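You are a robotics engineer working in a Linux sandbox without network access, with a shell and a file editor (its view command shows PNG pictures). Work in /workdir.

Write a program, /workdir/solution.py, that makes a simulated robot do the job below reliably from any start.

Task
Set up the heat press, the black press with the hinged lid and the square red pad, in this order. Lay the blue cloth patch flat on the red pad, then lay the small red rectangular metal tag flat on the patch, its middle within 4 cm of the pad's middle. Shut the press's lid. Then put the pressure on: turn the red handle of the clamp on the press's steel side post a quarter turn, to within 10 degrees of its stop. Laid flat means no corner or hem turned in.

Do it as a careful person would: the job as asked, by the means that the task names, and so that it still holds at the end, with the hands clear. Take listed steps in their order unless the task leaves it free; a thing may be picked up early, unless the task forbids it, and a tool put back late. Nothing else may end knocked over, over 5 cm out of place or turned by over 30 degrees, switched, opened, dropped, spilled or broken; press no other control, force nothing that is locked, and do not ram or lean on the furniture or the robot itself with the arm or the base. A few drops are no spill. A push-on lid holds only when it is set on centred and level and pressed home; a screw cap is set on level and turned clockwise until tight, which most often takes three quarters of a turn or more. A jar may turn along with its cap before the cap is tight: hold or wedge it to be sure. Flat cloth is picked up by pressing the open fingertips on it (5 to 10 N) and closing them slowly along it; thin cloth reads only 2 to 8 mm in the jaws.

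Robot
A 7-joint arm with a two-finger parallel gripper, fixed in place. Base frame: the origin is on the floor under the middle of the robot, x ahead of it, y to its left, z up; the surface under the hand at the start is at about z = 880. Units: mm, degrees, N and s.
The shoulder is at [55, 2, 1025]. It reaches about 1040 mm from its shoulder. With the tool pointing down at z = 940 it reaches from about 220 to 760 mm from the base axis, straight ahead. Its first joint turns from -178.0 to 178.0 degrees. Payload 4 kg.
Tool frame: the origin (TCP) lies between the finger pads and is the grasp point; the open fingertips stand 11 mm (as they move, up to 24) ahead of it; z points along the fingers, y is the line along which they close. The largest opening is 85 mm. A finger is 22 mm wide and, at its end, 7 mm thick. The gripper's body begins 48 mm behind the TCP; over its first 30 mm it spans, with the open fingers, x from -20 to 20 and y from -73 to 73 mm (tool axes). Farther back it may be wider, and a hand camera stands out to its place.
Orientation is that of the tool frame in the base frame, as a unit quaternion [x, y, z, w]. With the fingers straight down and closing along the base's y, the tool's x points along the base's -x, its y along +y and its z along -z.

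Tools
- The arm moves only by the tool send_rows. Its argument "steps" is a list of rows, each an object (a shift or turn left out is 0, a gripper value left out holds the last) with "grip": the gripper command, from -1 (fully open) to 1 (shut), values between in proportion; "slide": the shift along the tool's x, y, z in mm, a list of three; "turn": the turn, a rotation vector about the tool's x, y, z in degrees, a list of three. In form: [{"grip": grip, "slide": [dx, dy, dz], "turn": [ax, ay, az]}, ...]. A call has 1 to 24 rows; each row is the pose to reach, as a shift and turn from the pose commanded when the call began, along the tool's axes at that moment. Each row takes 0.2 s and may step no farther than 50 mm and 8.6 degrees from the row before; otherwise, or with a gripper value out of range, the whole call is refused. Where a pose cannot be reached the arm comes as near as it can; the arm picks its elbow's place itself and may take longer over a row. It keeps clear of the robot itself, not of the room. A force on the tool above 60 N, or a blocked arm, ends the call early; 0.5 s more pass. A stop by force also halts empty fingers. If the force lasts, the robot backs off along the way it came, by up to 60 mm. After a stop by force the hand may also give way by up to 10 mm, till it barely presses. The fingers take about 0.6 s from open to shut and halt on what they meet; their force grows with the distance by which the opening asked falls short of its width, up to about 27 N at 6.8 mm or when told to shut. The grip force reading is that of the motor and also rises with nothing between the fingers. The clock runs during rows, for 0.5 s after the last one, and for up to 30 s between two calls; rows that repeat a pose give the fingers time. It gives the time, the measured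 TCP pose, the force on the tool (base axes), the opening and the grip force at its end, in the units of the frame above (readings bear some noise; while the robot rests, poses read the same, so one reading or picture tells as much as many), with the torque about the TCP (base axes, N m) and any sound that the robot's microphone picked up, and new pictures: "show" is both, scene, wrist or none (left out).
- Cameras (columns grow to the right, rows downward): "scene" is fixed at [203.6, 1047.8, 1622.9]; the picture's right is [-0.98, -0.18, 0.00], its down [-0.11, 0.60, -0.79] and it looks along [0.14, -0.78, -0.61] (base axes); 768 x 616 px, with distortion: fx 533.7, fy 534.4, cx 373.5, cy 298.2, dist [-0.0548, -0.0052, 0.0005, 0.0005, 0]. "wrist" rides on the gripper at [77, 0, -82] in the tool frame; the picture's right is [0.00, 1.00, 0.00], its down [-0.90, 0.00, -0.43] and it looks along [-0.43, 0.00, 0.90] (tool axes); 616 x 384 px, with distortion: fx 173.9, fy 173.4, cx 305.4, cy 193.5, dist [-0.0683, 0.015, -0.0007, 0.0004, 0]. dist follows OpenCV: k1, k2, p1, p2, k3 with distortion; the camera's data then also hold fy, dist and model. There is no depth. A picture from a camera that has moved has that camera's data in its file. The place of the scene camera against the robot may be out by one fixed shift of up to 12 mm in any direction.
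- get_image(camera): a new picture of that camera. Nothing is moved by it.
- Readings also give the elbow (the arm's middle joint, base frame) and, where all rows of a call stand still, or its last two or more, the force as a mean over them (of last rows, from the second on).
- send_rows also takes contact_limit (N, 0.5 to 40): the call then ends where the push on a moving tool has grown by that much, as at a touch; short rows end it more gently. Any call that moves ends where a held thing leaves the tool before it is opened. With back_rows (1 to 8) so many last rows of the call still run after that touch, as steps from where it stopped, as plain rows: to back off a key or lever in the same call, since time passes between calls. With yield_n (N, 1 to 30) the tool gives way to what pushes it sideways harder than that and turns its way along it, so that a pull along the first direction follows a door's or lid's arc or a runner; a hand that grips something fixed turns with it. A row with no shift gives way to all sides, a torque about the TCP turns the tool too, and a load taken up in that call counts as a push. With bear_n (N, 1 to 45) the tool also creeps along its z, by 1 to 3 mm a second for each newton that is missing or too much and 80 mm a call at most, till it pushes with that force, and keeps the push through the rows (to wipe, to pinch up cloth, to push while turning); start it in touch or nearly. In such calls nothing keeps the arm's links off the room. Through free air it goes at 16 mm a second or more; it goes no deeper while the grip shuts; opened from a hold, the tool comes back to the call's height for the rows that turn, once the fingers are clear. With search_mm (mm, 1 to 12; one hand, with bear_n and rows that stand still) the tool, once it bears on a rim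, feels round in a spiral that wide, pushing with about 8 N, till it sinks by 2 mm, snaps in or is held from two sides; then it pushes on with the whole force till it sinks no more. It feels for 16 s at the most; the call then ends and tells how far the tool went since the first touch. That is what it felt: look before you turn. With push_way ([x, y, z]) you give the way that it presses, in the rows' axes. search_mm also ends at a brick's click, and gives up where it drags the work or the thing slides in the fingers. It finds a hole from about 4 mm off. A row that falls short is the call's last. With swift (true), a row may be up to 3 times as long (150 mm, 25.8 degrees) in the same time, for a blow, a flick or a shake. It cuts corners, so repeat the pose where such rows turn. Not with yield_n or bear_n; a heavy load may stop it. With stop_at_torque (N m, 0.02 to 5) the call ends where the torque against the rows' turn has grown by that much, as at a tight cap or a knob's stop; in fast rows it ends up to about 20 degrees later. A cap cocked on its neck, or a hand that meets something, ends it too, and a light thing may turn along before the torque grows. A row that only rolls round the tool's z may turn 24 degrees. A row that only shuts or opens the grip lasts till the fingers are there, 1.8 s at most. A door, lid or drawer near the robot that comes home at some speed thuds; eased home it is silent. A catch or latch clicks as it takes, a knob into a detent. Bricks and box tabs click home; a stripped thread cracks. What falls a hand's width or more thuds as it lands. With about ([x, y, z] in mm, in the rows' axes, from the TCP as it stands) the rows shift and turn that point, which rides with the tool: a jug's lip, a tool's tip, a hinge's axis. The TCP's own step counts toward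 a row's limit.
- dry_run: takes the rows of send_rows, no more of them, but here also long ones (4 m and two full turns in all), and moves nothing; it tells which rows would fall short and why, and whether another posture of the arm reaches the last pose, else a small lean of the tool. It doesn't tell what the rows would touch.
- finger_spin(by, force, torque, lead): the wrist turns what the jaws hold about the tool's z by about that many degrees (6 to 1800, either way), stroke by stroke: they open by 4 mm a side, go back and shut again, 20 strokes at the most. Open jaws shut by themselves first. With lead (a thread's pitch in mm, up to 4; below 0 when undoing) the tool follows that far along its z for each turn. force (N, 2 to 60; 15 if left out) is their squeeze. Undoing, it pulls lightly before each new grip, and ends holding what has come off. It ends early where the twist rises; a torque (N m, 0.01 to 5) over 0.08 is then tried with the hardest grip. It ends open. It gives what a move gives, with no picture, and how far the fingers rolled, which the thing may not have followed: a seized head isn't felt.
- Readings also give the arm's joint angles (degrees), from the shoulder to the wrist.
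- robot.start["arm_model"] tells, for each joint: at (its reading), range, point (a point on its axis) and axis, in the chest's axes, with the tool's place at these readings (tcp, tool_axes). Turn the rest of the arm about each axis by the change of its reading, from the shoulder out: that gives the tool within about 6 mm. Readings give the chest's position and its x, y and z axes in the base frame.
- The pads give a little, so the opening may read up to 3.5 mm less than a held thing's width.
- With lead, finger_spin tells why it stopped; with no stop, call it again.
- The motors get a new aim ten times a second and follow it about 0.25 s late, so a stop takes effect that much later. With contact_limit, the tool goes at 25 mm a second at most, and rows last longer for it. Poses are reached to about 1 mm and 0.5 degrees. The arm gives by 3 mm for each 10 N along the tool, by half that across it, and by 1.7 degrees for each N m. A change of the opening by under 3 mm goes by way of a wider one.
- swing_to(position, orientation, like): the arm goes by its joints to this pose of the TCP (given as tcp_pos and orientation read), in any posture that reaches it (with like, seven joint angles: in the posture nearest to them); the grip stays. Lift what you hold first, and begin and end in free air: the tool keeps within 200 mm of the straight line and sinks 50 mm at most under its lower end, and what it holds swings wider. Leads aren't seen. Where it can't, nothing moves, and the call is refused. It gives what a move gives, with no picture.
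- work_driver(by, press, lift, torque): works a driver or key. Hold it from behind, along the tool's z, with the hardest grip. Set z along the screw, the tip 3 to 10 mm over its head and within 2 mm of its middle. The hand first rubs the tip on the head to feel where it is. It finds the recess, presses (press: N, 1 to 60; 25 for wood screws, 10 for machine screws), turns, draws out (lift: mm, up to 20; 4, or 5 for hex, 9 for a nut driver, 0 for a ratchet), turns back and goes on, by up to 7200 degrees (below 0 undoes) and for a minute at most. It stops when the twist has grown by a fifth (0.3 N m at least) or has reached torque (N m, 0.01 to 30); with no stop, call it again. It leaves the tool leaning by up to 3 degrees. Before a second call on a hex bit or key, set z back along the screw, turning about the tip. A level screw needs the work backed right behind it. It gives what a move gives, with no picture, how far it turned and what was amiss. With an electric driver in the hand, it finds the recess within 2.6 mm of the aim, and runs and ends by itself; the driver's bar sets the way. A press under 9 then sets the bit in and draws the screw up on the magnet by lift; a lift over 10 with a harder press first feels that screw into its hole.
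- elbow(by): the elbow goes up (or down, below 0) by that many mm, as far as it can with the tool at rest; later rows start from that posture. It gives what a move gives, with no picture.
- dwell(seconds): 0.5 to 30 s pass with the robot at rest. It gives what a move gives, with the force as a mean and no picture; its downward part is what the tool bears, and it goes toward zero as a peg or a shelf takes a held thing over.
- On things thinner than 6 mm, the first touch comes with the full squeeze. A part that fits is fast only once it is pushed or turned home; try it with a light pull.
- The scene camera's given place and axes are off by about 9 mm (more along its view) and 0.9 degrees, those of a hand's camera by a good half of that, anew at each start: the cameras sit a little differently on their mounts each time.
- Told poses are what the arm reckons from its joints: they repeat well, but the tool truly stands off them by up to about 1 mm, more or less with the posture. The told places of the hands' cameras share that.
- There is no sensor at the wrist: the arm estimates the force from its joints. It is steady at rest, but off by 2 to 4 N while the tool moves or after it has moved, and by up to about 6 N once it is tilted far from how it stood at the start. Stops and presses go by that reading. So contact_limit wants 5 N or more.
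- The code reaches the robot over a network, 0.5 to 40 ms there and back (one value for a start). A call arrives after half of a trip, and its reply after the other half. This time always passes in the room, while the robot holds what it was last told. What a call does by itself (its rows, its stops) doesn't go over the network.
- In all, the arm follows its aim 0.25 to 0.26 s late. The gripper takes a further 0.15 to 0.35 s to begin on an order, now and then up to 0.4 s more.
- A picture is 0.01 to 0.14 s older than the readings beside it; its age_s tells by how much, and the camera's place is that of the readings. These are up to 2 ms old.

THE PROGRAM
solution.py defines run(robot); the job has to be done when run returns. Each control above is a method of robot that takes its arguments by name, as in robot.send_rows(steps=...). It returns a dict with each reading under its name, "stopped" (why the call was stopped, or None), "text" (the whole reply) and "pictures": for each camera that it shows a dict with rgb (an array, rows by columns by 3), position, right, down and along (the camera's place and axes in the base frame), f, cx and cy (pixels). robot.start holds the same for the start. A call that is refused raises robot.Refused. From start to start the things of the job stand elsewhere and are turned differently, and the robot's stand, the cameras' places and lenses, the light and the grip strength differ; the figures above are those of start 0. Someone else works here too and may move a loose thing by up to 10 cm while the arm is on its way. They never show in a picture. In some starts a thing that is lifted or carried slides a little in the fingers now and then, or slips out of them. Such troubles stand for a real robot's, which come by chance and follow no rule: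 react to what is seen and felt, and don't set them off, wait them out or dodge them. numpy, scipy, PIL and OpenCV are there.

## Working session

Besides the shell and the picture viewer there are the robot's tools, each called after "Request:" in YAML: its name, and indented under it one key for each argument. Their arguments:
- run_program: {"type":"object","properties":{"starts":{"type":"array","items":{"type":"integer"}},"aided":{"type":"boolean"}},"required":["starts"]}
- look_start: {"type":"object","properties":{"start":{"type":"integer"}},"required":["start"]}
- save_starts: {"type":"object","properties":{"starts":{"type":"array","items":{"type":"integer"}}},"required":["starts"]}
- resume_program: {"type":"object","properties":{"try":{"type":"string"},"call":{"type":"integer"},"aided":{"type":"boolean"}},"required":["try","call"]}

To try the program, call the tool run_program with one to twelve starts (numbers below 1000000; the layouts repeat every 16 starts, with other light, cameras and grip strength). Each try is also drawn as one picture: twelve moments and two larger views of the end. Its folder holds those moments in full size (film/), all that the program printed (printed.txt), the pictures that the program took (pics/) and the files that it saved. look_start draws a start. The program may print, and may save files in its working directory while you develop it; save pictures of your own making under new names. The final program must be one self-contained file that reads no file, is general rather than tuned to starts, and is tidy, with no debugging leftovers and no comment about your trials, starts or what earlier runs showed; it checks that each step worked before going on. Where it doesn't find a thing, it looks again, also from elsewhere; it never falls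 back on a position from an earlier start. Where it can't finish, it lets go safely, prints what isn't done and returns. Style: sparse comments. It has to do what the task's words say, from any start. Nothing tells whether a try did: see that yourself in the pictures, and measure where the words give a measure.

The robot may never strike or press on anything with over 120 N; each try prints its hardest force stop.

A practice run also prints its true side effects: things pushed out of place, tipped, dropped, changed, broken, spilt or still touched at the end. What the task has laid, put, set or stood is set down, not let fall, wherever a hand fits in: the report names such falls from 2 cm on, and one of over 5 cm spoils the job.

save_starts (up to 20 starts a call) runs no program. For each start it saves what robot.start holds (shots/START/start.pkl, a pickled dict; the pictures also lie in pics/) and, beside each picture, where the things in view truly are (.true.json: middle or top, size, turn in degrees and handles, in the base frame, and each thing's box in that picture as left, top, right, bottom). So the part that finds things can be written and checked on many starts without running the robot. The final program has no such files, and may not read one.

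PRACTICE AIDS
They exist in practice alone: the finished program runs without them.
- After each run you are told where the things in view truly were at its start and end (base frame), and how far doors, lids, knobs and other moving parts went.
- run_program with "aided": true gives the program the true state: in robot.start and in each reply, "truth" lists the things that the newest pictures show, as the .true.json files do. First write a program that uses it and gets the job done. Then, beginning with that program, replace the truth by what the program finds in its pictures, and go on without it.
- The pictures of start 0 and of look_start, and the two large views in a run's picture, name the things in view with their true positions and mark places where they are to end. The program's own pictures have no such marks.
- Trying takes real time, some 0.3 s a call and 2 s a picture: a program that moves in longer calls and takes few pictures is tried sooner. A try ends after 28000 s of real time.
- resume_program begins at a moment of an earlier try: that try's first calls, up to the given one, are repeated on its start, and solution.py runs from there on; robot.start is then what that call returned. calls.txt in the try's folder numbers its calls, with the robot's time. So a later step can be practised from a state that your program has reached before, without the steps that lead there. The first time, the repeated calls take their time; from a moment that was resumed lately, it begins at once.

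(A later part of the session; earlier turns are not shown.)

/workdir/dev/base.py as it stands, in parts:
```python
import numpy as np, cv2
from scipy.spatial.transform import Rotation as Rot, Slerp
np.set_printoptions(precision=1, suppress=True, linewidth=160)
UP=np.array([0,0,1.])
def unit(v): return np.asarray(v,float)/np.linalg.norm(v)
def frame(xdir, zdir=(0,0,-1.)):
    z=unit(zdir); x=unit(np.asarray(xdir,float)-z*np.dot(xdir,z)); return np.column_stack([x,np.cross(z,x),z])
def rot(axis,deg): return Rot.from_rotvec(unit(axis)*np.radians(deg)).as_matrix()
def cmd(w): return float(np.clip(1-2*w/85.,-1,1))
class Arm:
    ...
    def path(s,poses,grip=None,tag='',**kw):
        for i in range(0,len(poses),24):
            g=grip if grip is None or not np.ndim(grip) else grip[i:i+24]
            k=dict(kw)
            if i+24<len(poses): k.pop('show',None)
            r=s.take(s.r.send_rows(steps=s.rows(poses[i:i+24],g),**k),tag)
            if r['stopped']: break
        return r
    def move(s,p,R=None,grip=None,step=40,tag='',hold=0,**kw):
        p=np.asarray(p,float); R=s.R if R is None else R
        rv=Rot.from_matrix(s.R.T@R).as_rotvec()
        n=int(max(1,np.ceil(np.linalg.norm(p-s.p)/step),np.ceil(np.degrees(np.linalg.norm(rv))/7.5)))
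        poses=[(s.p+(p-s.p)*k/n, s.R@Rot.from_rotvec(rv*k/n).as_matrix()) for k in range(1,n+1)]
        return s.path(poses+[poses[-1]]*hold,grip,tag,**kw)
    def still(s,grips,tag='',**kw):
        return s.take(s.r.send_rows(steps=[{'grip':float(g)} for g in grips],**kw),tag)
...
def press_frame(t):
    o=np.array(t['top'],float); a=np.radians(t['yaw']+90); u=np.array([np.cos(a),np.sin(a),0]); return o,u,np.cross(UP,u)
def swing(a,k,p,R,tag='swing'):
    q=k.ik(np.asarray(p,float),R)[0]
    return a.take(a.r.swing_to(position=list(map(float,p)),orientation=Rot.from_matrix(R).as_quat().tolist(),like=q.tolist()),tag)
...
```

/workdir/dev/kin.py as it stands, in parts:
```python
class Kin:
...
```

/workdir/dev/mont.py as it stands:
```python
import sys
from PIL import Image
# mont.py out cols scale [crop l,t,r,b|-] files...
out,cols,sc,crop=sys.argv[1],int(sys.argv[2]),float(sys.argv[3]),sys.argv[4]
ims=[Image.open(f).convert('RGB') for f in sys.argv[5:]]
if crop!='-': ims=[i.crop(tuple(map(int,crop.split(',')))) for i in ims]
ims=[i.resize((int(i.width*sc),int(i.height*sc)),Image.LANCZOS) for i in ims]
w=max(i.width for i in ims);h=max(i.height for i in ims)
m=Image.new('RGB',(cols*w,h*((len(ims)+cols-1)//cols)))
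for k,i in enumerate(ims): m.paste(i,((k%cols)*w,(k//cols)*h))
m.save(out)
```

View /workdir/pics/a.png

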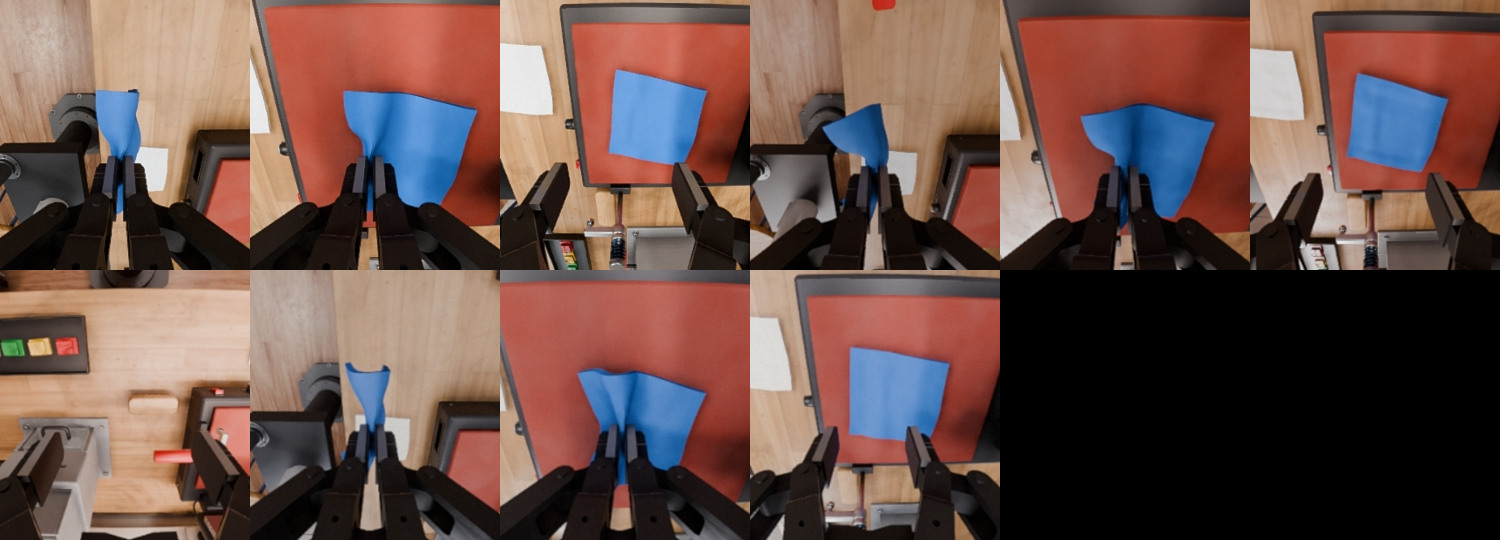

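```bash
cd /workdir; python3 - <<'E'
s=open('dev/base.py').read()
s=s.replace("import numpy as np, cv2","import numpy as np, cv2\n_log=open('log.txt','w')\ndef print(*a): _log.write(' '.join(map(str,a))+'\\n'); _log.flush()")
open('dev/base_l.py','w').write(s)
E
cat > dev/e2.py <<'E'
def run(robot):
    a=Arm(robot); k=Kin(robot.start)
    o,u,v=press_frame(a.truth['heat press pad'])
    def tg():
        t=a.truth['red aluminium tag']; print('   TAG',t['centre'],t['yaw'],t['tilt'],t['foot_top_z'])
    def ld(): print('   LID',a.truth['heat press lid']['now'],'CLAMP',a.truth['heat press clamp lever']['now'],a.truth.get('heat press clamp sleeve',{}).get('now'))
    t=a.truth['red aluminium tag']; c=np.array(t['centre'],float); c[2]=880
    lean={-20.4:22,6.1:14,-0.3:0}[robot.start['tcp_pos'][1]]
    x=np.array([np.cos(np.radians(t['yaw'])),np.sin(np.radians(t['yaw'])),0])
    if x@c<0: x=-x
    R0=frame(x); R=R0@rot([0,1,0],lean)
    low=np.array([-11*(lean>0)*0.7,0,23.])
    g=c-R@low+UP*(1 if lean else 0)
    swing(a,k,o-u*220+v*150+UP*200,frame(v))
    a.move(g-R[:,2]*60-unit([c[0],c[1],0])*60+UP*30,R,grip=cmd(46),tag='over',show='wrist')
    a.move(g+UP*12,R,tag='near')
    a.move(g-UP*8,R,step=2,contact_limit=5,tag='touch',show='wrist')
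    a.still([cmd(46),cmd(38),cmd(32),cmd(26),cmd(20),cmd(20)],bear_n=4,tag='close',show='wrist'); tg()
    a.move(a.p+UP*15,R,step=8,tag='lift'); tg()
    a.move(g-R[:,2]*60-unit([c[0],c[1],0])*60+UP*30,R,tag='lift',show='both'); tg()
    R2=rot(v,-3)@frame(v)@rot([0,1,0],lean)
    a.move(o-u*160+v*120+UP*110,R2,step=30,tag='carry'); tg()
    g=o-u*12-R2@low
    a.move(g+UP*60,R2,step=30,tag='carry'); tg()
    a.move(g+UP*12,R2,step=20,tag='carry',show='wrist'); tg()
    a.move(g-UP*8,R2,step=2,contact_limit=5,tag='touch'); tg()
    a.still([cmd(42)]*2,tag='open'); tg()
    a.move(a.p+UP*40-u*10,step=20,tag='off'); tg()
    a.move(o-u*120+UP*200,frame(v,rot(v,-20)@-UP),tag='off',show='wrist'); tg()
    H=o+u*143+UP*23
    def lid(ph,l,back=3):
        p=H+287.8*(-u*np.cos(np.radians(ph+.9))+UP*np.sin(np.radians(ph+.9))); R=frame(v,rot(v,-l)@-UP)
        return p-R[:,2]*back,R
    a.move(*lid(70,45,80),tag='pre',show='both')
    a.move(*lid(70,45),step=15,tag='at',show='both')
    a.still([1,1],tag='grip'); ld()
    for p0 in range(70,0,-10):
        a.path([lid(ph,20+25*ph/70) for ph in np.linspace(p0,p0-10,6)[1:]],tag=f'lid{p0-10}'); ld()
    a.path([lid(-1,20)],tag='lid-1',show='both'); ld()
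    a.still([cmd(36)]*2,tag='open'); ld()
    a.move(a.p-a.R[:,2]*60+UP*40,step=25,tag='off'); ld()
    P=o-u*55-v*116+UP*63
    def cl_(an,h=0): return P+rot(UP,-an)@(-v*75)+UP*(h+6),rot(UP,-an)@frame(v)
    a.move(*cl_(0,90),grip=cmd(45),tag='over',show='both')
    a.move(*cl_(0),step=20,tag='at',show='wrist')
    a.still([1,1],tag='grip'); ld()
    for p0 in range(0,90,15):
        a.path([cl_(an) for an in np.linspace(p0,p0+15,4)[1:]],tag=f'cl{p0+15}'); ld()
    a.path([cl_(93)],tag='cl93',show='both'); ld()
    a.still([cmd(45)]*2,tag='open'); ld()
    a.move(a.p+UP*100,tag='off',show='both'); ld()
E
cat dev/base_l.py dev/kin.py dev/e2.py > solution.py
```

```text
(no output)
```

Request:
run_program:
  starts: [15,0,12]
  aided: true

```text
start 15: the program ran to its end; ended at 71 s after 39 calls; force stops 0; side effects: none; picture: runs/006_start15/film.png
truly, at the start (base frame, mm): blue cloth patch middle [374.0, 397.0, 883.0], its own corners [[324.0, 451.0, 883.0], [324.0, 352.0, 886.0], [422.0, 344.0, 884.0], [422.0, 443.0, 885.0]], 100% lying open; heat press pad top [585.0, 230.0, 952.0], turned -90.0 degrees; red aluminium tag middle [458.0, 669.0, 881.0], turned -129.0 degrees; heat press lid middle [680.0, 230.0, 1102.0], turned to 70.0 degrees (shut 0.0, open 70.0); heat press clamp lever middle [526.0, 69.0, 1014.0], turned to 0.0 degrees (shut 0.0, open 90.0); heat press clamp sleeve middle [530.0, 114.0, 1024.0], slid to -0.0 (shut 0.0, open 10.0); red failed print middle [390.0, -125.0, 893.0], turned -88.0 degrees; swarf brush middle [500.0, 30.0, 897.0], turned -90.0 degrees; yellow failed print middle [390.0, -175.0, 893.0], turned -87.0 degrees; heat press power switch middle [467.0, 145.0, 915.0], turned to -0.0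 degrees (shut 0.0, open 24.0); scrap granulator lid middle [624.0, -160.0, 1106.0], turned to -0.0 degrees (shut 0.0, open 100.0); failed prints tray middle [390.0, -200.0, 889.0], turned -90.0 degrees; green failed print middle [390.0, -225.0, 893.0], turned -91.0 degrees; heat press heat dial middle [462.0, 210.0, 917.0], turned to 0.0 degrees (shut 0.0, open 240.0); white failed print middle [390.0, -275.0, 893.0], turned -96.0 degrees; scrap granulator flake box middle [621.0, -160.0, 915.0], slid to 0.0 (shut 0.0, open 100.0)
truly, at the end (base frame, mm): blue cloth patch middle [374.0, 397.0, 883.0], its own corners [[324.0, 451.0, 883.0], [324.0, 352.0, 886.0], [422.0, 344.0, 884.0], [422.0, 443.0, 885.0]], 100% lying open; heat press pad top [585.0, 230.0, 952.0], turned -90.0 degrees; red aluminium tag middle [480.0, 727.0, 881.0], turned -130.0 degrees; heat press lid middle [592.0, 230.0, 974.0], turned to -0.0 degrees (shut 0.0, open 70.0); heat press clamp lever middle [485.0, 118.0, 1017.0], turned to 90.0 degrees (shut 0.0, open 90.0); heat press clamp sleeve middle [530.0, 114.0, 1027.0], slid to 2.7 (shut 0.0, open 10.0); heat press power switch middle [467.0, 145.0, 915.0], turned to -0.0 degrees (shut 0.0, open 24.0); heat press heat dial middle [462.0, 210.0, 917.0], turned to 0.0 degrees (shut 0.0, open 240.0); swarf brush middle [500.0, 30.0, 897.0], turned -90.0 degrees; heat press middle [610.0, 227.0, 967.0], turned -90.0 degrees; white cloth patch middle [374.0, 267.0, 883.0], its own corners [[324.0, 321.0, 884.0], [324.0, 222.0, 883.0], [422.0, 214.0, 883.0], [423.0, 313.0, 883.0]], 100% lying open; scrap granulator lid middle [624.0, -160.0, 1106.0], turned to -0.0 degrees (shut 0.0, open 100.0); red failed print middle [390.0, -125.0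, 893.0], turned -88.0 degrees; yellow failed print middle [390.0, -175.0, 893.0], turned -87.0 degrees; scrap granulator flake box middle [621.0, -160.0, 915.0], slid to 0.0 (shut 0.0, open 100.0); failed prints tray middle [390.0, -200.0, 889.0], turned -90.0 degrees
truly, parts that move: heat press lid turns from 0 (shut) to 70 (open) degrees: 70 at the start, -0 to 70 on the way, -0 at the end; heat press clamp lever turns from 0 (shut) to 90 (open) degrees: 0 at the start, 0 to 90 on the way, 90 at the end; heat press clamp sleeve slides from 0 (shut) to 10 (open) mm: -0 at the start, -0 to 2.7 on the way, 2.7 at the end; heat press power switch turns from 0 (shut) to 24 (open) degrees: -0 at the start, -0 to -0 on the way, -0 at the end; scrap granulator lid turns from 0 (shut) to 100 (open) degrees: -0 at the start, -0 to -0 on the way, -0 at the end; heat press heat dial turns from 0 (shut) to 240 (open) degrees: 0 at the start, 0 to 0 on the way, 0 at the end; scrap granulator flake box slides from 0 (shut) to 100 (open) mm: 0 at the start, 0 to 0 on the way, 0 at the end; badge press lever turns from 0 (shut) to 80 (open) degrees: -0 at the start, -0 to -0 on the way, -0 at the end

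start 0: the program ran to its end; ended at 70 s after 39 calls; force stops 0; side effects: none; picture: runs/006_start0/film.png
truly, at the start (base frame, mm): blue cloth patch middle [274.0, 397.0, 883.0], its own corners [[224.0, 451.0, 883.0], [224.0, 352.0, 886.0], [322.0, 344.0, 884.0], [322.0, 443.0, 885.0]], 100% lying open; heat press pad top [485.0, 230.0, 952.0], turned -90.0 degrees; red aluminium tag middle [396.0, 667.0, 881.0], turned 105.0 degrees; heat press lid middle [580.0, 230.0, 1102.0], turned to 70.0 degrees (shut 0.0, open 70.0); heat press clamp lever middle [426.0, 69.0, 1014.0], turned to 0.0 degrees (shut 0.0, open 90.0); heat press clamp sleeve middle [430.0, 114.0, 1024.0], slid to -0.0 (shut 0.0, open 10.0); scrap granulator lid middle [524.0, -160.0, 1106.0], turned to -0.0 degrees (shut 0.0, open 100.0); swarf brush middle [400.0, 30.0, 897.0], turned -90.0 degrees; heat press power switch middle [367.0, 145.0, 915.0], turned to -0.0 degrees (shut 0.0, open 24.0); red failed print middle [290.0, -125.0, 893.0], turned -88.0 degrees; heat press heat dial middle [362.0, 210.0, 917.0], turned to 0.0 degrees (shut 0.0, open 240.0); scrap granulator flake box middle [521.0, -160.0, 915.0], slid to 0.0 (shut 0.0, open 100.0); yellow failed print middle [290.0, -175.0, 893.0], turned -87.0 degrees; failed prints tray middle [290.0, -200.0, 889.0], turned -90.0 degrees; heat press middle [510.0, 227.0, 967.0], turned -90.0 degrees; green failed print middle [290.0, -225.0, 893.0], turned -91.0 degrees
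truly, at the end (base frame, mm): blue cloth patch middle [274.0, 397.0, 883.0], its own corners [[224.0, 451.0, 883.0], [224.0, 352.0, 886.0], [322.0, 344.0, 884.0], [322.0, 443.0, 885.0]], 100% lying open; heat press pad top [485.0, 230.0, 952.0], turned -90.0 degrees; red aluminium tag middle [396.0, 667.0, 881.0], turned 105.0 degrees; heat press lid middle [492.0, 230.0, 974.0], turned to -0.0 degrees (shut 0.0, open 70.0); heat press clamp lever middle [385.0, 118.0, 1017.0], turned to 90.0 degrees (shut 0.0, open 90.0); heat press power switch middle [367.0, 145.0, 915.0], turned to -0.0 degrees (shut 0.0, open 24.0); heat press heat dial middle [362.0, 210.0, 917.0], turned to 0.0 degrees (shut 0.0, open 240.0); swarf brush middle [400.0, 30.0, 897.0], turned -90.0 degrees; heat press middle [510.0, 227.0, 967.0], turned -90.0 degrees; white cloth patch middle [274.0, 267.0, 883.0], its own corners [[224.0, 321.0, 884.0], [224.0, 222.0, 883.0], [322.0, 214.0, 883.0], [323.0, 313.0, 883.0]], 100% lying open; scrap granulator lid middle [524.0, -160.0, 1106.0], turned to -0.0 degrees (shut 0.0, open 100.0); red failed print middle [290.0, -125.0, 893.0], turned -88.0 degrees; yellow failed print middle [290.0, -175.0, 893.0], turned -87.0 degrees; scrap granulator flake box middle [521.0, -160.0, 915.0], slid to 0.0 (shut 0.0, open 100.0); failed prints tray middle [290.0, -200.0, 889.0], turned -90.0 degrees; green failed print middle [290.0, -225.0, 893.0], turned -91.0 degrees
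truly, parts that move: heat press lid turns from 0 (shut) to 70 (open) degrees: 70 at the start, -0 to 70 on the way, -0 at the end; heat press clamp lever turns from 0 (shut) to 90 (open) degrees: 0 at the start, 0 to 90 on the way, 90 at the end; heat press clamp sleeve slides from 0 (shut) to 10 (open) mm: -0 at the start, -0 to -0 on the way, -0 at the end; scrap granulator lid turns from 0 (shut) to 100 (open) degrees: -0 at the start, -0 to -0 on the way, -0 at the end; heat press power switch turns from 0 (shut) to 24 (open) degrees: -0 at the start, -0 to -0 on the way, -0 at the end; heat press heat dial turns from 0 (shut) to 240 (open) degrees: 0 at the start, 0 to 0 on the way, 0 at the end; scrap granulator flake box slides from 0 (shut) to 100 (open) mm: 0 at the start, 0 to 0 on the way, 0 at the end; badge press lever turns from 0 (shut) to 80 (open) degrees: -0 at the start, -0 to -0 on the way, -0 at the end

start 12: the program ran to its end; ended at 68 s after 39 calls; force stops 0; side effects: none; picture: runs/006_start12/film.png
truly, at the start (base frame, mm): blue cloth patch middle [274.0, 397.0, 883.0], its own corners [[224.0, 451.0, 883.0], [224.0, 352.0, 886.0], [322.0, 344.0, 884.0], [322.0, 443.0, 885.0]], 100% lying open; heat press pad top [485.0, 230.0, 952.0], turned -90.0 degrees; red aluminium tag middle [329.0, 511.0, 881.0], turned -67.0 degrees; heat press lid middle [580.0, 230.0, 1102.0], turned to 70.0 degrees (shut 0.0, open 70.0); heat press clamp lever middle [426.0, 69.0, 1014.0], turned to 0.0 degrees (shut 0.0, open 90.0); heat press clamp sleeve middle [430.0, 114.0, 1024.0], slid to -0.0 (shut 0.0, open 10.0); scrap granulator lid middle [524.0, -160.0, 1106.0], turned to -0.0 degrees (shut 0.0, open 100.0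); swarf brush middle [400.0, 30.0, 897.0], turned -90.0 degrees; scrap granulator front roller middle [517.0, -160.0, 1033.0], turned to -0.0 degrees (shut 0.0, open 360.0); scrap granulator rear roller middle [542.0, -160.0, 1033.0], turned to -0.0 degrees (shut 0.0, open 360.0); heat press power switch middle [367.0, 145.0, 915.0], turned to -0.0 degrees (shut 0.0, open 24.0); red failed print middle [290.0, -125.0, 893.0], turned -88.0 degrees; heat press heat dial middle [362.0, 210.0, 917.0], turned to 0.0 degrees (shut 0.0, open 240.0); scrap granulator flake box middle [521.0, -160.0, 915.0], slid to 0.0 (shut 0.0, open 100.0); yellow failed print middle [290.0, -175.0, 893.0], turned -87.0 degrees; failed prints tray middle [290.0, -200.0, 889.0], turned -90.0 degrees
truly, at the end (base frame, mm): blue cloth patch middle [274.0, 397.0, 883.0], its own corners [[224.0, 451.0, 883.0], [224.0, 352.0, 886.0], [322.0, 344.0, 884.0], [322.0, 443.0, 885.0]], 100% lying open; heat press pad top [485.0, 230.0, 952.0], turned -90.0 degrees; red aluminium tag middle [329.0, 511.0, 881.0], turned -67.0 degrees; heat press lid middle [492.0, 230.0, 974.0], turned to -0.0 degrees (shut 0.0, open 70.0); heat press clamp lever middle [385.0, 118.0, 1017.0], turned to 90.0 degrees (shut 0.0, open 90.0); heat press power switch middle [367.0, 145.0, 915.0], turned to -0.0 degrees (shut 0.0, open 24.0); heat press heat dial middle [362.0, 210.0, 917.0], turned to 0.0 degrees (shut 0.0, open 240.0); swarf brush middle [400.0, 30.0, 897.0], turned -90.0 degrees; heat press middle [510.0, 227.0, 967.0], turned -90.0 degrees; white cloth patch middle [274.0, 267.0, 883.0], its own corners [[224.0, 321.0, 884.0], [224.0, 222.0, 883.0], [322.0, 214.0, 883.0], [323.0, 313.0, 883.0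]], 100% lying open; scrap granulator lid middle [524.0, -160.0, 1106.0], turned to -0.0 degrees (shut 0.0, open 100.0); scrap granulator front roller middle [517.0, -160.0, 1033.0], turned to -0.0 degrees (shut 0.0, open 360.0); red failed print middle [290.0, -125.0, 893.0], turned -88.0 degrees; scrap granulator rear roller middle [542.0, -160.0, 1033.0], turned to -0.0 degrees (shut 0.0, open 360.0); yellow failed print middle [290.0, -175.0, 893.0], turned -87.0 degrees; scrap granulator flake box middle [521.0, -160.0, 915.0], slid to 0.0 (shut 0.0, open 100.0)
truly, parts that move: heat press lid turns from 0 (shut) to 70 (open) degrees: 70 at the start, -0 to 70 on the way, -0 at the end; heat press clamp lever turns from 0 (shut) to 90 (open) degrees: 0 at the start, 0 to 90 on the way, 90 at the end; heat press clamp sleeve slides from 0 (shut) to 10 (open) mm: -0 at the start, -0 to -0 on the way, -0 at the end; scrap granulator lid turns from 0 (shut) to 100 (open) degrees: -0 at the start, -0 to -0 on the way, -0 at the end; scrap granulator front roller turns from 0 (shut) to 360 (open) degrees: -0 at the start, -0 to -0 on the way, -0 at the end; scrap granulator rear roller turns from 0 (shut) to 360 (open) degrees: -0 at the start, -0 to -0 on the way, -0 at the end; heat press power switch turns from 0 (shut) to 24 (open) degrees: -0 at the start, -0 to -0 on the way, -0 at the end; heat press heat dial turns from 0 (shut) to 240 (open) degrees: 0 at the start, 0 to 0 on the way, 0 at the end
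```

```bash
cd /workdir; ds=$(ls -d runs/* | tail -3); ls $ds | head -8; cat runs/006_start15/log.txt | sed 's/ q=\[[^]]*\]//; s/ None \[\]//' | cut -c1-200; for d in runs/006_start0 runs/006_start12; do grep TAG $d/log.txt | tr '\n' ' '; echo; done
```

```text
runs/006_start0:
calls.txt
film
film.png
log.txt
pics
printed.txt
solution.py
start t=0.0 p=[ 373.4  -20.4 1129.4] F=[0.0, 0.0, 0.0] M=[0.0, 0.0, 0.0] o=85.2 g=0.0
swing t=9.5 p=[ 365.3  380.  1151.9] F=[0.1, 0.5, -0.6] M=[-0.18, -0.1, -0.07] o=85.2 g=0.1
over t=11.6 p=[409.1 600.5 990.4] F=[-0.3, 0.3, -0.5] M=[-0.16, 0.01, 0.05] o=46.1 g=0.0
near t=13.5 p=[457.6 668.5 918.1] F=[-1.3, -0.8, -1.9] M=[0.08, -0.18, -0.09] o=46.1 g=0.1
touch t=16.2 p=[457.9 667.9 904.4] F=[-2.4, 0.3, 1.6] M=[-0.24, -0.23, -0.13] o=46.3 g=0.2 stopped in row 11: the force on the tool changed by as much  []
close t=18.9 p=[458.1 669.  906.4] F=[-2.5, -0.6, 5.0] M=[0.09, -0.27, -0.12] o=19.7 g=0.1
   TAG [480.0, 727.0, 881.0] -130.0 0 [880.0, 882.0]
lift t=19.9 p=[457.5 668.1 917.9] F=[-2.3, 1.1, 0.0] M=[-0.1, -0.31, -0.18] o=20.4 g=0.1
   TAG [480.0, 727.0, 881.0] -130.0 0 [880.0, 882.0]
lift t=21.7 p=[409.9 601.3 989.6] F=[-0.9, -0.7, -0.4] M=[0.13, -0.19, 0.0] o=19.9 g=0.1
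   TAG [480.0, 727.0, 881.0] -130.0 0 [880.0, 882.0]
carry t=24.1 p=[ 426.2  350.  1062.5] F=[0.3, 0.7, -0.7] M=[-0.09, 0.03, -0.06] o=19.9 g=0.1
   TAG [480.0, 727.0, 881.0] -130.0 0 [880.0, 882.0]
carry t=26.8 p=[ 570.8  229.  1035.8] F=[0.3, 0.4, -1.4] M=[-0.03, -0.02, -0.07] o=19.9 g=0.0
   TAG [480.0, 727.0, 881.0] -130.0 0 [880.0, 882.0]
carry t=27.9 p=[571.7 227.9 989.1] F=[0.1, 0.8, -1.0] M=[-0.2, -0.14, -0.17] o=19.9 g=0.0
   TAG [480.0, 727.0, 881.0] -130.0 0 [880.0, 882.0]
touch t=30.2 p=[571.5 227.5 979.1] F=[-0.8, 0.8, 0.0] M=[-0.23, -0.18, 0.13] o=20.4 g=0.0 stopped in row 9: the force on the tool changed by as much a []
   TAG [480.0, 727.0, 881.0] -130.0 0 [880.0, 882.0]
open t=31.5 p=[572.1 228.6 979.1] F=[-1.2, 0.6, 0.0] M=[-0.29, -0.24, -0.1] o=42.5 g=0.0
   TAG [480.0, 727.0, 881.0] -130.0 0 [880.0, 882.0]
off t=33.4 p=[ 562.   227.5 1017.9] F=[0.7, 0.2, -0.8] M=[-0.04, 0.05, -0.02] o=42.5 g=0.1
   TAG [480.0, 727.0, 881.0] -130.0 0 [880.0, 882.0]
off t=35.0 p=[ 465.1  229.2 1152. ] F=[0.8, 1.9, -1.5] M=[-0.43, 0.03, -0.04] o=42.5 g=0.1
   TAG [480.0, 727.0, 881.0] -130.0 0 [880.0, 882.0]
pre t=36.5 p=[ 577.7  231.7 1304. ] F=[0.1, 0.9, -1.5] M=[-0.29, -0.24, 0.08] o=42.5 g=0.2
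at t=38.3 p=[ 632.1  230.3 1248.5] F=[-3.1, 0.6, -0.3] M=[-0.17, -0.49, 0.15] o=42.5 g=0.0
grip t=39.6 p=[ 631.9  230.2 1248.8] F=[-2.8, 0.9, -0.3] M=[-0.32, -0.43, -0.18] o=15.6 g=24.1
   LID 69.9 CLAMP 0.0 -0.0
lid60 t=41.2 p=[ 587.3  230.2 1230.9] F=[2.8, 1.7, 2.0] M=[-0.2, -0.39, 0.15] o=15.6 g=24.1
   LID 60.4 CLAMP 0.0 -0.0
lid50 t=42.7 p=[ 543.6  230.  1202.4] F=[0.5, -0.2, 4.5] M=[0.16, -0.44, 0.15] o=15.6 g=24.1
   LID 50.0 CLAMP 0.0 -0.0
lid40 t=44.2 p=[ 507.5  230.1 1165.2] F=[0.4, 1.8, 3.9] M=[-0.22, -0.41, 0.06] o=15.6 g=23.9
   LID 39.6 CLAMP 0.0 -0.0
lid30 t=45.8 p=[ 480.   230.2 1124.9] F=[2.0, -0.5, 0.9] M=[0.07, -0.43, 0.12] o=15.6 g=23.8
   LID 29.9 CLAMP 0.0 -0.0
lid20 t=47.3 p=[ 457.4  229.8 1079.8] F=[2.6, 0.2, 2.4] M=[0.2, -0.24, 0.06] o=15.6 g=23.5
   LID 19.7 CLAMP 0.0 -0.0
lid10 t=48.9 p=[ 443.8  230.2 1032.1] F=[2.1, 0.3, 3.9] M=[0.25, -0.33, 0.08] o=15.6 g=23.7
   LID 9.7 CLAMP 0.0 -0.0
lid0 t=50.4 p=[438.9 230.2 983.4] F=[2.4, -0.3, 4.0] M=[0.35, -0.39, -0.16] o=15.6 g=24.0 None ['heard: thud']
   LID -0.0 CLAMP 0.0 -0.0
lid-1 t=51.1 p=[438.8 230.2 983.4] F=[0.4, -0.5, 14.7] M=[0.19, -0.18, -0.2] o=15.6 g=23.8
   LID -0.0 CLAMP 0.0 -0.0
open t=53.5 p=[438.8 230.2 983.4] F=[-0.7, -0.3, -1.6] M=[0.14, -0.29, 0.08] o=36.5 g=0.0
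   LID -0.0 CLAMP 0.0 -0.0
off t=54.9 p=[ 418.   230.  1072.3] F=[-0.6, 1.3, -0.1] M=[-0.32, -0.08, 0.09] o=36.5 g=0.2
   LID -0.0 CLAMP 0.0 -0.0
over t=56.6 p=[ 530.5   38.  1110.6] F=[-1.1, 1.3, -2.7] M=[-0.34, -0.08, 0.09] o=45.1 g=0.1
at t=58.2 p=[ 529.8   39.3 1020.9] F=[-0.7, 2.1, -0.8] M=[-0.28, -0.04, 0.16] o=45.1 g=0.1
grip t=59.7 p=[ 529.7   39.2 1020.9] F=[-0.9, 2.0, -1.3] M=[-0.37, 0.01, 0.14] o=17.5 g=23.9
   LID -0.0 CLAMP 0.4 -0.0
cl15 t=60.9 p=[ 510.9   41.9 1021. ] F=[1.8, 1.8, -1.2] M=[-0.18, -0.06, -0.01] o=17.5 g=23.6
   LID -0.0 CLAMP 14.9 -0.0
cl30 t=62.0 p=[ 492.7   49.2 1020.7] F=[1.7, 2.6, -1.1] M=[-0.24, -0.12, -0.09] o=17.5 g=23.5
   LID -0.0 CLAMP 30.0 -0.0
cl45 t=63.1 p=[ 477.2   60.8 1020.8] F=[3.9, 2.2, -1.7] M=[-0.23, -0.02, 0.16] o=17.5 g=23.4
   LID -0.0 CLAMP 44.9 -0.0
cl60 t=64.3 p=[ 465.9   74.9 1021. ] F=[3.9, -0.3, -0.8] M=[-0.2, 0.01, 0.27] o=18.0 g=24.2
   LID -0.0 CLAMP 58.7 -0.0
cl75 t=65.5 p=[ 457.4   93.1 1023.3] F=[4.9, -3.7, 0.3] M=[-0.03, 0.13, 0.42] o=18.0 g=23.4
   LID -0.0 CLAMP 73.8 -0.0
cl90 t=66.7 p=[ 454.5  114.  1022.4] F=[0.5, -2.9, 3.5] M=[-0.33, -0.06, 0.15] o=17.5 g=23.5
   LID -0.0 CLAMP 90.0 -0.0
cl93 t=67.6 p=[ 454.3  114.1 1020.2] F=[0.0, -10.3, 2.6] M=[-0.38, -0.09, 0.65] o=18.5 g=23.8
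   LID -0.0 CLAMP 90.0 2.7
open t=69.4 p=[ 454.2  114.  1020.1] F=[-0.6, 0.9, -1.2] M=[-0.21, -0.2, 0.09] o=45.1 g=0.1
   LID -0.0 CLAMP 90.0 2.7
off t=70.5 p=[ 453.6  119.7 1118.9] F=[-1.0, 1.8, -2.4] M=[-0.41, -0.05, -0.01] o=45.1 g=0.1
   LID -0.0 CLAMP 90.0 2.7
   TAG [396.0, 667.0, 881.0] 105.0 0 [880.0, 882.0]    TAG [396.0, 667.0, 881.0] 105.0 0 [880.0, 882.0]    TAG [396.0, 667.0, 881.0] 105.0 0 [880.0, 882.0]    TAG [396.0, 667.0, 881.0] 105.0 0 [880.0, 882.0]    TAG [396.0, 667.0, 881.0] 105.0 0 [880.0, 882.0]    TAG [396.0, 667.0, 881.0] 105.0 0 [880.0, 882.0]    TAG [396.0, 667.0, 881.0] 105.0 0 [880.0, 882.0]    TAG [396.0, 667.0, 881.0] 105.0 0 [880.0, 882.0]    TAG [396.0, 667.0, 881.0] 105.0 0 [880.0, 882.0]    TAG [396.0, 667.0, 881.0] 105.0 0 [880.0, 882.0] 
   TAG [330.0, 511.0, 881.0] -67.0 0 [880.0, 882.0]    TAG [329.0, 511.0, 881.0] -67.0 0 [880.0, 882.0]    TAG [329.0, 511.0, 881.0] -67.0 0 [880.0, 882.0]    TAG [329.0, 511.0, 881.0] -67.0 0 [880.0, 882.0]    TAG [329.0, 511.0, 881.0] -67.0 0 [880.0, 882.0]    TAG [329.0, 511.0, 881.0] -67.0 0 [880.0, 882.0]    TAG [329.0, 511.0, 881.0] -67.0 0 [880.0, 882.0]    TAG [329.0, 511.0, 881.0] -67.0 0 [880.0, 882.0]    TAG [329.0, 511.0, 881.0] -67.0 0 [880.0, 882.0]    TAG [329.0, 511.0, 881.0] -67.0 0 [880.0, 882.0] 
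```

```bash
cd /workdir; for d in runs/006_start0 runs/006_start12; do sed -n 3,8p $d/log.txt | sed 's/ q=\[[^]]*\]//; s/ None \[\]//' | cut -c1-160; done; python3 dev/mont.py pics/a.png 3 1.6 160,90,460,290 $(for d in runs/006_start15 runs/006_start0 runs/006_start12; do ls $d/pics/*wrist.png | sed -n 2,4p; done)
```

```text
over t=12.2 p=[368.2 603.3 994.6] F=[0.0, 0.2, -4.2] M=[0.25, 0.24, -0.08] o=46.4 g=0.1
near t=13.4 p=[384.5 648.9 951. ] F=[0.6, -3.1, -2.3] M=[0.62, 0.31, 0.03] o=46.0 g=0.0 stopped in row 3: the arm was blocked; the commanded pose is ['the forea
touch t=16.9 p=[381.8 665.5 938.5] F=[-0.3, -1.0, -1.5] M=[0.37, 0.16, -0.03] o=46.0 g=0.0 stopped in row 16: the arm was blocked (forearm on something ['the fo
close t=19.2 p=[382.1 667.7 932.1] F=[-0.3, -0.6, 0.4] M=[0.25, 0.12, 0.06] o=19.9 g=0.0 None ['the forearm leant on something, up to 10 N', 'stops so far: 2']
   TAG [396.0, 667.0, 881.0] 105.0 0 [880.0, 882.0]
lift t=20.1 p=[383.1 667.3 944.2] F=[-0.6, -0.9, -1.2] M=[0.18, 0.08, -0.16] o=19.9 g=0.1 None ['the forearm leant on something, up to 8 N', 'stops so far: 2']
over t=10.9 p=[297.4 460.  993.2] F=[0.6, 0.0, 0.7] M=[0.06, 0.05, 0.01] o=46.3 g=0.0
near t=12.1 p=[329.6 511.6 914.8] F=[0.4, 0.1, 2.1] M=[-0.05, 0.04, -0.01] o=46.3 g=0.1
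touch t=14.3 p=[328.8 510.8 901.7] F=[0.3, 0.3, 2.7] M=[0.07, 0.01, 0.16] o=46.3 g=0.2 stopped in row 8: the force on the tool changed by as much a []
close t=17.0 p=[328.3 511.4 905.5] F=[0.7, 0.6, 4.3] M=[0.12, 0.03, -0.05] o=19.6 g=0.4
   TAG [330.0, 511.0, 881.0] -67.0 0 [880.0, 882.0]
lift t=18.0 p=[328.8 510.6 918.8] F=[1.3, 0.4, 0.3] M=[0.11, 0.13, -0.09] o=19.6 g=0.0
```

View /workdir/pics/a.png

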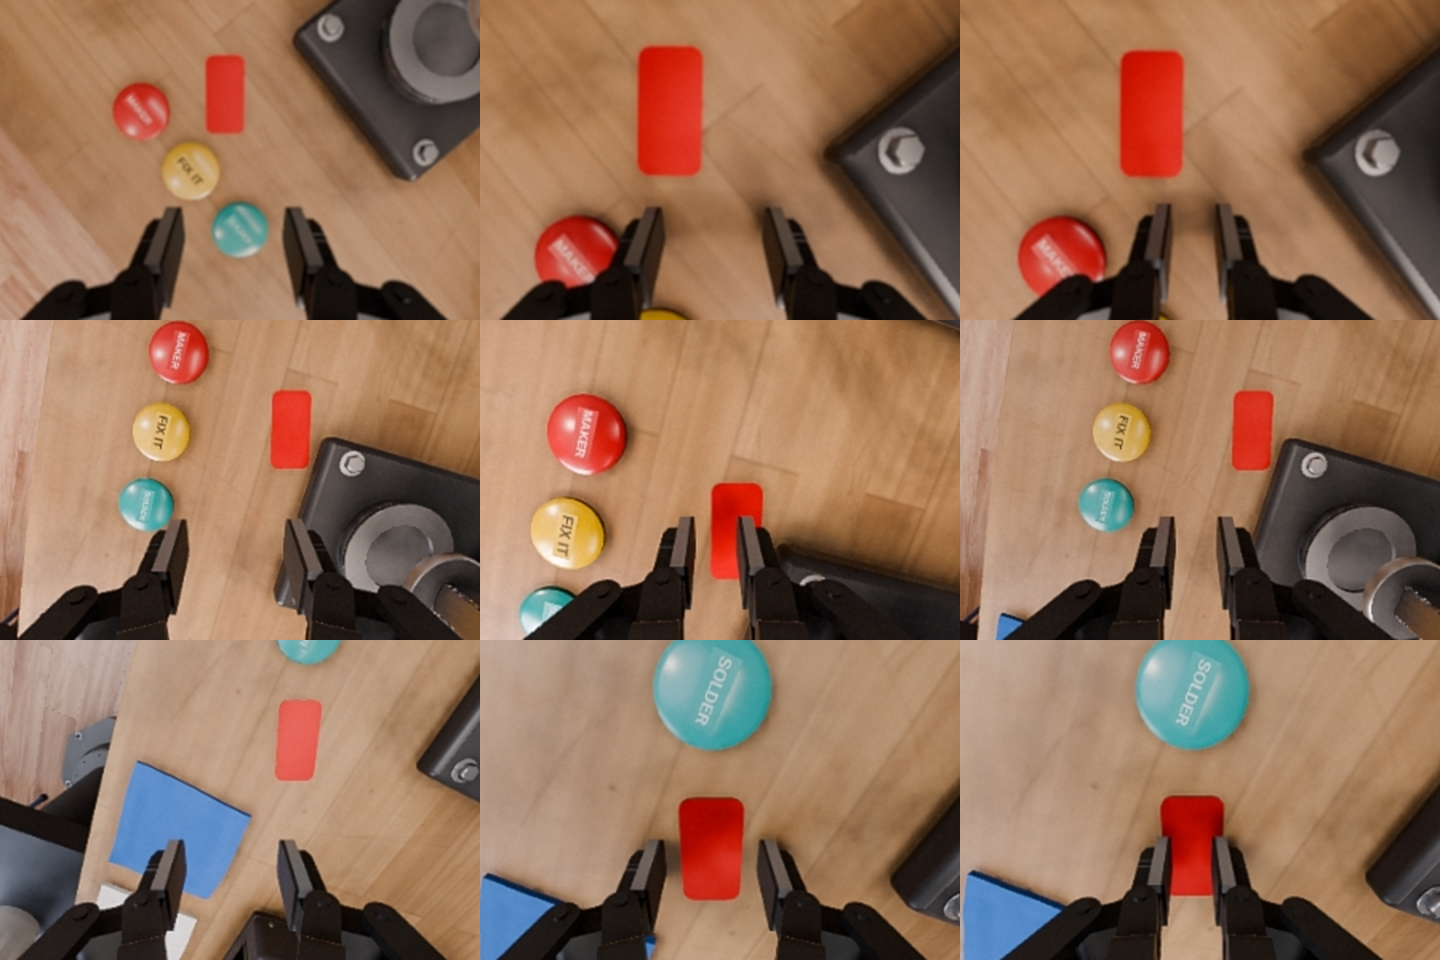

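```bash
cd /workdir; cat > dev/e3.py <<'E'
def run(robot):
    a=Arm(robot); k=Kin(robot.start)
    o,u,v=press_frame(a.truth['heat press pad'])
    def tg():
        t=a.truth['red aluminium tag']; print('   TAG',t['centre'],t['yaw'],t['tilt'],t['foot_top_z'])
    first=True
    for lean,mode,f in [(0,'pos',1.0),(0,'bear',8),(0,'pos',3),(12,'pos',1.5),(20,'pos',2)]:
        print('=====',lean,mode,f)
        t=a.truth['red aluminium tag']; c=np.array(t['centre'],float); c[2]=880
        x=np.array([np.cos(np.radians(t['yaw'])),np.sin(np.radians(t['yaw'])),0])
        if x@c<0: x=-x
        R=frame(x)@rot([0,1,0],lean)
        low=np.array([-11*(lean>0)*0.7,0,23.])
        g=c-R@low+UP*(1 if lean else 0)
        if first: swing(a,k,g+UP*200,R); first=False
        a.move(g+UP*7,R,grip=cmd(40),tag='near')
        a.move(g-UP*8,R,step=2,contact_limit=5,tag='touch')
        if mode=='pos': a.move(a.p-UP*f,R,hold=2,tag='press'); kw={}
        else: kw={'bear_n':f}; a.still([cmd(40)]*4,tag='bear',**kw)
        for w in (33,28,24,-5):
            a.still([cmd(w)],tag=f'close{w}',**kw)
            if a.last['opening']<26: break
        tg()
        z=a.p.copy()
        a.move(a.p+UP*15,R,step=8,tag='lift'); tg()
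        if a.last['opening']>26: a.move(z+UP*1,R,step=8,tag='down')
        a.still([cmd(40)],tag='open')
        a.move(a.p+UP*15,R,step=8,tag='up'); tg()
E
cat dev/base_l.py dev/kin.py dev/e3.py > solution.py
```

```text
(no output)
```

Request:
run_program:
  starts: [12]
  aided: true

```text
start 12: the program ran to its end; ended at 70 s after 50 calls; force stops 0; side effects: none; picture: runs/007_start12/film.png
truly, at the start (base frame, mm): blue cloth patch middle [274.0, 397.0, 883.0], its own corners [[224.0, 451.0, 883.0], [224.0, 352.0, 886.0], [322.0, 344.0, 884.0], [322.0, 443.0, 885.0]], 100% lying open; heat press pad top [485.0, 230.0, 952.0], turned -90.0 degrees; red aluminium tag middle [329.0, 511.0, 881.0], turned -67.0 degrees; heat press lid middle [580.0, 230.0, 1102.0], turned to 70.0 degrees (shut 0.0, open 70.0); heat press clamp lever middle [426.0, 69.0, 1014.0], turned to 0.0 degrees (shut 0.0, open 90.0); heat press clamp sleeve middle [430.0, 114.0, 1024.0], slid to -0.0 (shut 0.0, open 10.0); scrap granulator lid middle [524.0, -160.0, 1106.0], turned to -0.0 degrees (shut 0.0, open 100.0); swarf brush middle [400.0, 30.0, 897.0], turned -90.0 degrees; scrap granulator front roller middle [517.0, -160.0, 1033.0], turned to -0.0 degrees (shut 0.0, open 360.0); scrap granulator rear roller middle [542.0, -160.0, 1033.0], turned to -0.0 degrees (shut 0.0, open 360.0); heat press power switch middle [367.0, 145.0, 915.0], turned to -0.0 degrees (shut 0.0, open 24.0); red failed print middle [290.0, -125.0, 893.0], turned -88.0 degrees; heat press heat dial middle [362.0, 210.0, 917.0], turned to 0.0 degrees (shut 0.0, open 240.0); scrap granulator flake box middle [521.0, -160.0, 915.0], slid to 0.0 (shut 0.0, open 100.0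); yellow failed print middle [290.0, -175.0, 893.0], turned -87.0 degrees; failed prints tray middle [290.0, -200.0, 889.0], turned -90.0 degrees
truly, at the end (base frame, mm): blue cloth patch middle [274.0, 397.0, 883.0], its own corners [[224.0, 451.0, 883.0], [224.0, 352.0, 886.0], [322.0, 344.0, 884.0], [322.0, 443.0, 885.0]], 100% lying open; heat press pad top [485.0, 230.0, 952.0], turned -90.0 degrees; red aluminium tag middle [332.0, 511.0, 881.0], turned -66.0 degrees; heat press lid middle [580.0, 229.0, 1102.0], turned to 70.0 degrees (shut 0.0, open 70.0); heat press clamp lever middle [426.0, 69.0, 1014.0], turned to 0.0 degrees (shut 0.0, open 90.0); teal button badge middle [300.0, 580.0, 883.0], turned -90.0 degrees; yellow button badge middle [300.0, 640.0, 883.0], turned -90.0 degrees; red button badge middle [300.0, 700.0, 883.0], turned -90.0 degrees; badge press ram middle [490.0, 600.0, 1036.0], slid to -0.0 (shut 0.0, open 43.0); white cloth patch middle [274.0, 267.0, 883.0], its own corners [[224.0, 321.0, 884.0], [224.0, 222.0, 883.0], [322.0, 214.0, 883.0], [323.0, 313.0, 883.0]], 100% lying open; badge press lever middle [486.0, 560.0, 1146.0], turned to -0.0 degrees (shut 0.0, open 80.0); heat press middle [510.0, 227.0, 967.0], turned -90.0 degrees
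truly, parts that move: heat press lid turns from 0 (shut) to 70 (open) degrees: 70 at the start, 70 to 70 on the way, 70 at the end; heat press clamp lever turns from 0 (shut) to 90 (open) degrees: 0 at the start, 0 to 0 on the way, 0 at the end; heat press clamp sleeve slides from 0 (shut) to 10 (open) mm: -0 at the start, -0 to -0 on the way, -0 at the end; scrap granulator lid turns from 0 (shut) to 100 (open) degrees: -0 at the start, -0 to -0 on the way, -0 at the end; scrap granulator front roller turns from 0 (shut) to 360 (open) degrees: -0 at the start, -0 to -0 on the way, -0 at the end; scrap granulator rear roller turns from 0 (shut) to 360 (open) degrees: -0 at the start, -0 to -0 on the way, -0 at the end; heat press power switch turns from 0 (shut) to 24 (open) degrees: -0 at the start, -0 to -0 on the way, -0 at the end; heat press heat dial turns from 0 (shut) to 240 (open) degrees: 0 at the start, 0 to 0 on the way, 0 at the end
```

```bash
cd /workdir; d=$(ls -d runs/* | tail -1); cat $d/log.txt | sed 's/ q=\[[^]]*\]//; s/ M=\[[^]]*\]//; s/ None \[\]//' | cut -c1-120
```

```text
start t=0.0 p=[ 374.    -0.3 1129.4] F=[0.0, 0.0, 0.0] o=85.3 g=0.0
===== 0 pos 1.0
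swing t=10.2 p=[ 328.8  511.3 1103.4] F=[1.0, -0.9, 1.0] o=85.3 g=0.0
near t=11.7 p=[330.2 510.4 909.5] F=[0.4, -1.0, 0.6] o=40.5 g=0.0
touch t=13.7 p=[329.2 510.  902.6] F=[1.1, -0.9, 0.9] o=40.5 g=0.0 stopped in row 7: the force on the tool changed by as
press t=14.8 p=[329.2 511.  902.6] F=[1.0, -1.7, 2.9] o=40.5 g=0.3
close33 t=15.8 p=[327.8 511.3 903.2] F=[-0.5, -1.9, 3.3] o=33.6 g=1.8
close28 t=16.9 p=[328.8 511.6 904.6] F=[0.6, 0.1, 5.4] o=27.6 g=0.1
close24 t=18.1 p=[328.7 511.5 905.1] F=[0.8, 0.4, 5.8] o=23.7 g=0.3
   TAG [331.0, 512.0, 881.0] -67.0 0 [880.0, 882.0]
lift t=19.0 p=[329.5 511.2 916.2] F=[0.8, -0.9, -0.5] o=23.7 g=0.0
   TAG [331.0, 511.0, 881.0] -67.0 0 [880.0, 882.0]
open t=20.1 p=[329.3 510.2 916.3] F=[0.9, -0.7, 0.5] o=39.6 g=0.1
up t=21.1 p=[329.3 511.4 931.9] F=[1.0, -1.3, 0.2] o=39.6 g=0.0
   TAG [331.0, 511.0, 881.0] -67.0 0 [880.0, 882.0]
===== 0 bear 8
near t=21.8 p=[331.1 510.7 909.5] F=[-0.4, 0.4, 1.9] o=39.6 g=0.1
touch t=23.8 p=[331.6 509.7 902.8] F=[0.2, 0.1, 2.3] o=39.6 g=0.2 stopped in row 7: the force on the tool changed by as 
bear t=25.1 p=[331.7 509.8 902.8] F=[0.7, -0.6, 7.4] o=40.0 g=1.3
close33 t=26.5 p=[329.8 509.6 903. ] F=[-1.7, -3.5, 9.3] o=33.6 g=2.0
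close28 t=27.7 p=[331.4 511.1 904.6] F=[-0.9, -1.7, 9.2] o=27.6 g=1.0
close24 t=29.1 p=[330.9 511.  905.3] F=[-0.7, -0.5, 7.3] o=23.7 g=0.0
   TAG [332.0, 512.0, 881.0] -67.0 0 [880.0, 882.0]
lift t=30.1 p=[331.  511.4 915.5] F=[0.1, 0.8, 1.1] o=23.7 g=0.1
   TAG [332.0, 511.0, 881.0] -67.0 0 [880.0, 882.0]
open t=31.2 p=[331.  510.9 914.7] F=[-0.2, 0.2, 1.2] o=39.6 g=0.1
up t=32.1 p=[330.8 510.4 930.3] F=[0.2, -0.5, -0.9] o=39.6 g=0.1
   TAG [332.0, 511.0, 881.0] -67.0 0 [880.0, 882.0]
===== 0 pos 3
near t=32.9 p=[332.4 510.7 910.2] F=[0.5, -0.7, 0.4] o=39.6 g=0.0
touch t=34.5 p=[332.4 511.3 902.6] F=[0.2, -1.1, 2.2] o=39.6 g=0.0 stopped in row 6: the force on the tool changed by as
press t=35.7 p=[332.2 511.3 902.6] F=[0.1, -0.2, 6.0] o=39.6 g=0.6
close33 t=37.3 p=[331.1 511.3 903.4] F=[-0.9, -2.0, 6.9] o=33.2 g=0.4
close28 t=38.8 p=[331.3 511.9 904.4] F=[-0.1, -0.1, 8.1] o=28.8 g=1.0
close24 t=39.9 p=[331.9 511.8 905.2] F=[-0.2, -0.5, 8.6] o=23.7 g=0.3
   TAG [332.0, 511.0, 881.0] -67.0 0 [880.0, 882.0]
lift t=40.8 p=[331.7 511.1 914.4] F=[0.8, 0.8, -0.5] o=23.7 g=0.1
   TAG [332.0, 510.0, 881.0] -67.0 0 [880.0, 882.0]
open t=42.0 p=[331.8 511.3 914.8] F=[0.9, 0.6, 0.2] o=40.7 g=0.0
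up t=42.9 p=[332.  511.2 929.8] F=[1.4, 0.2, 0.4] o=40.7 g=0.0
   TAG [332.0, 510.0, 881.0] -67.0 0 [880.0, 882.0]
===== 12 pos 1.5
near t=44.0 p=[331.8 512.4 911.6] F=[-0.2, -0.7, 2.0] o=40.7 g=0.0
touch t=46.0 p=[330.4 512.8 904.5] F=[0.0, -0.7, 2.9] o=40.7 g=0.0 stopped in row 7: the force on the tool changed by as
press t=47.1 p=[330.7 513.1 904.3] F=[-0.4, -0.5, 5.3] o=40.7 g=0.2
close33 t=49.0 p=[330.8 512.8 905.2] F=[-0.4, 0.3, 5.4] o=32.8 g=0.6
close28 t=50.5 p=[331.2 512.9 905.6] F=[-0.3, -0.9, 6.7] o=29.5 g=4.7
close24 t=51.7 p=[330.9 512.8 905.6] F=[-0.2, -1.0, 6.8] o=29.5 g=20.4
close-5 t=52.6 p=[330.9 512.8 905.6] F=[-0.1, -1.1, 6.8] o=29.5 g=37.2
   TAG [332.0, 511.0, 881.0] -67.0 0 [880.0, 882.0]
lift t=53.6 p=[330.8 512.6 918.1] F=[-0.3, -0.6, 0.2] o=29.5 g=37.4
   TAG [332.0, 510.0, 893.0] -67.0 0 [892.0, 894.0]
down t=54.5 p=[330.9 512.5 906. ] F=[0.4, -0.1, 2.9] o=29.5 g=37.4
open t=56.1 p=[330.9 512.5 906. ] F=[0.3, 0.1, 2.8] o=40.0 g=0.0
up t=57.1 p=[330.8 512.3 921.4] F=[0.9, -1.0, 0.0] o=40.0 g=0.1
   TAG [332.0, 510.0, 881.0] -67.0 0 [880.0, 882.0]
===== 20 pos 2
near t=58.0 p=[331.8 510.6 912.6] F=[0.7, -0.4, 0.7] o=40.0 g=0.1
touch t=59.8 p=[332.3 509.5 905.2] F=[-0.2, -1.0, 3.0] o=40.0 g=0.1 stopped in row 6: the force on the tool changed by a
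press t=61.0 p=[332.4 509.5 905.1] F=[-0.8, -1.4, 5.2] o=40.0 g=0.3
close33 t=62.1 p=[331.8 509.4 905.5] F=[-1.7, -2.1, 6.0] o=33.2 g=0.5
close28 t=63.2 p=[331.5 509.6 905.8] F=[-1.2, -2.6, 7.2] o=29.5 g=6.9
close24 t=64.4 p=[331.7 509.7 905.9] F=[-2.1, -2.6, 6.9] o=29.5 g=21.3
close-5 t=65.5 p=[331.7 509.8 905.9] F=[-0.6, -0.7, 6.6] o=29.5 g=37.2
   TAG [332.0, 511.0, 881.0] -67.0 0 [880.0, 882.0]
lift t=66.5 p=[332.6 509.2 917.9] F=[-1.4, -1.3, 0.2] o=29.5 g=37.1
   TAG [333.0, 510.0, 892.0] -66.0 0 [892.0, 893.0]
down t=67.4 p=[331.4 510.4 907.1] F=[0.5, -1.2, 1.8] o=29.5 g=38.0
open t=69.1 p=[331.4 510.3 907.1] F=[0.5, -1.1, 1.8] o=40.0 g=0.1
up t=70.0 p=[330.9 509.5 922.3] F=[0.5, -0.5, -0.5] o=40.0 g=0.1
   TAG [332.0, 511.0, 881.0] -66.0 0 [880.0, 882.0]
```

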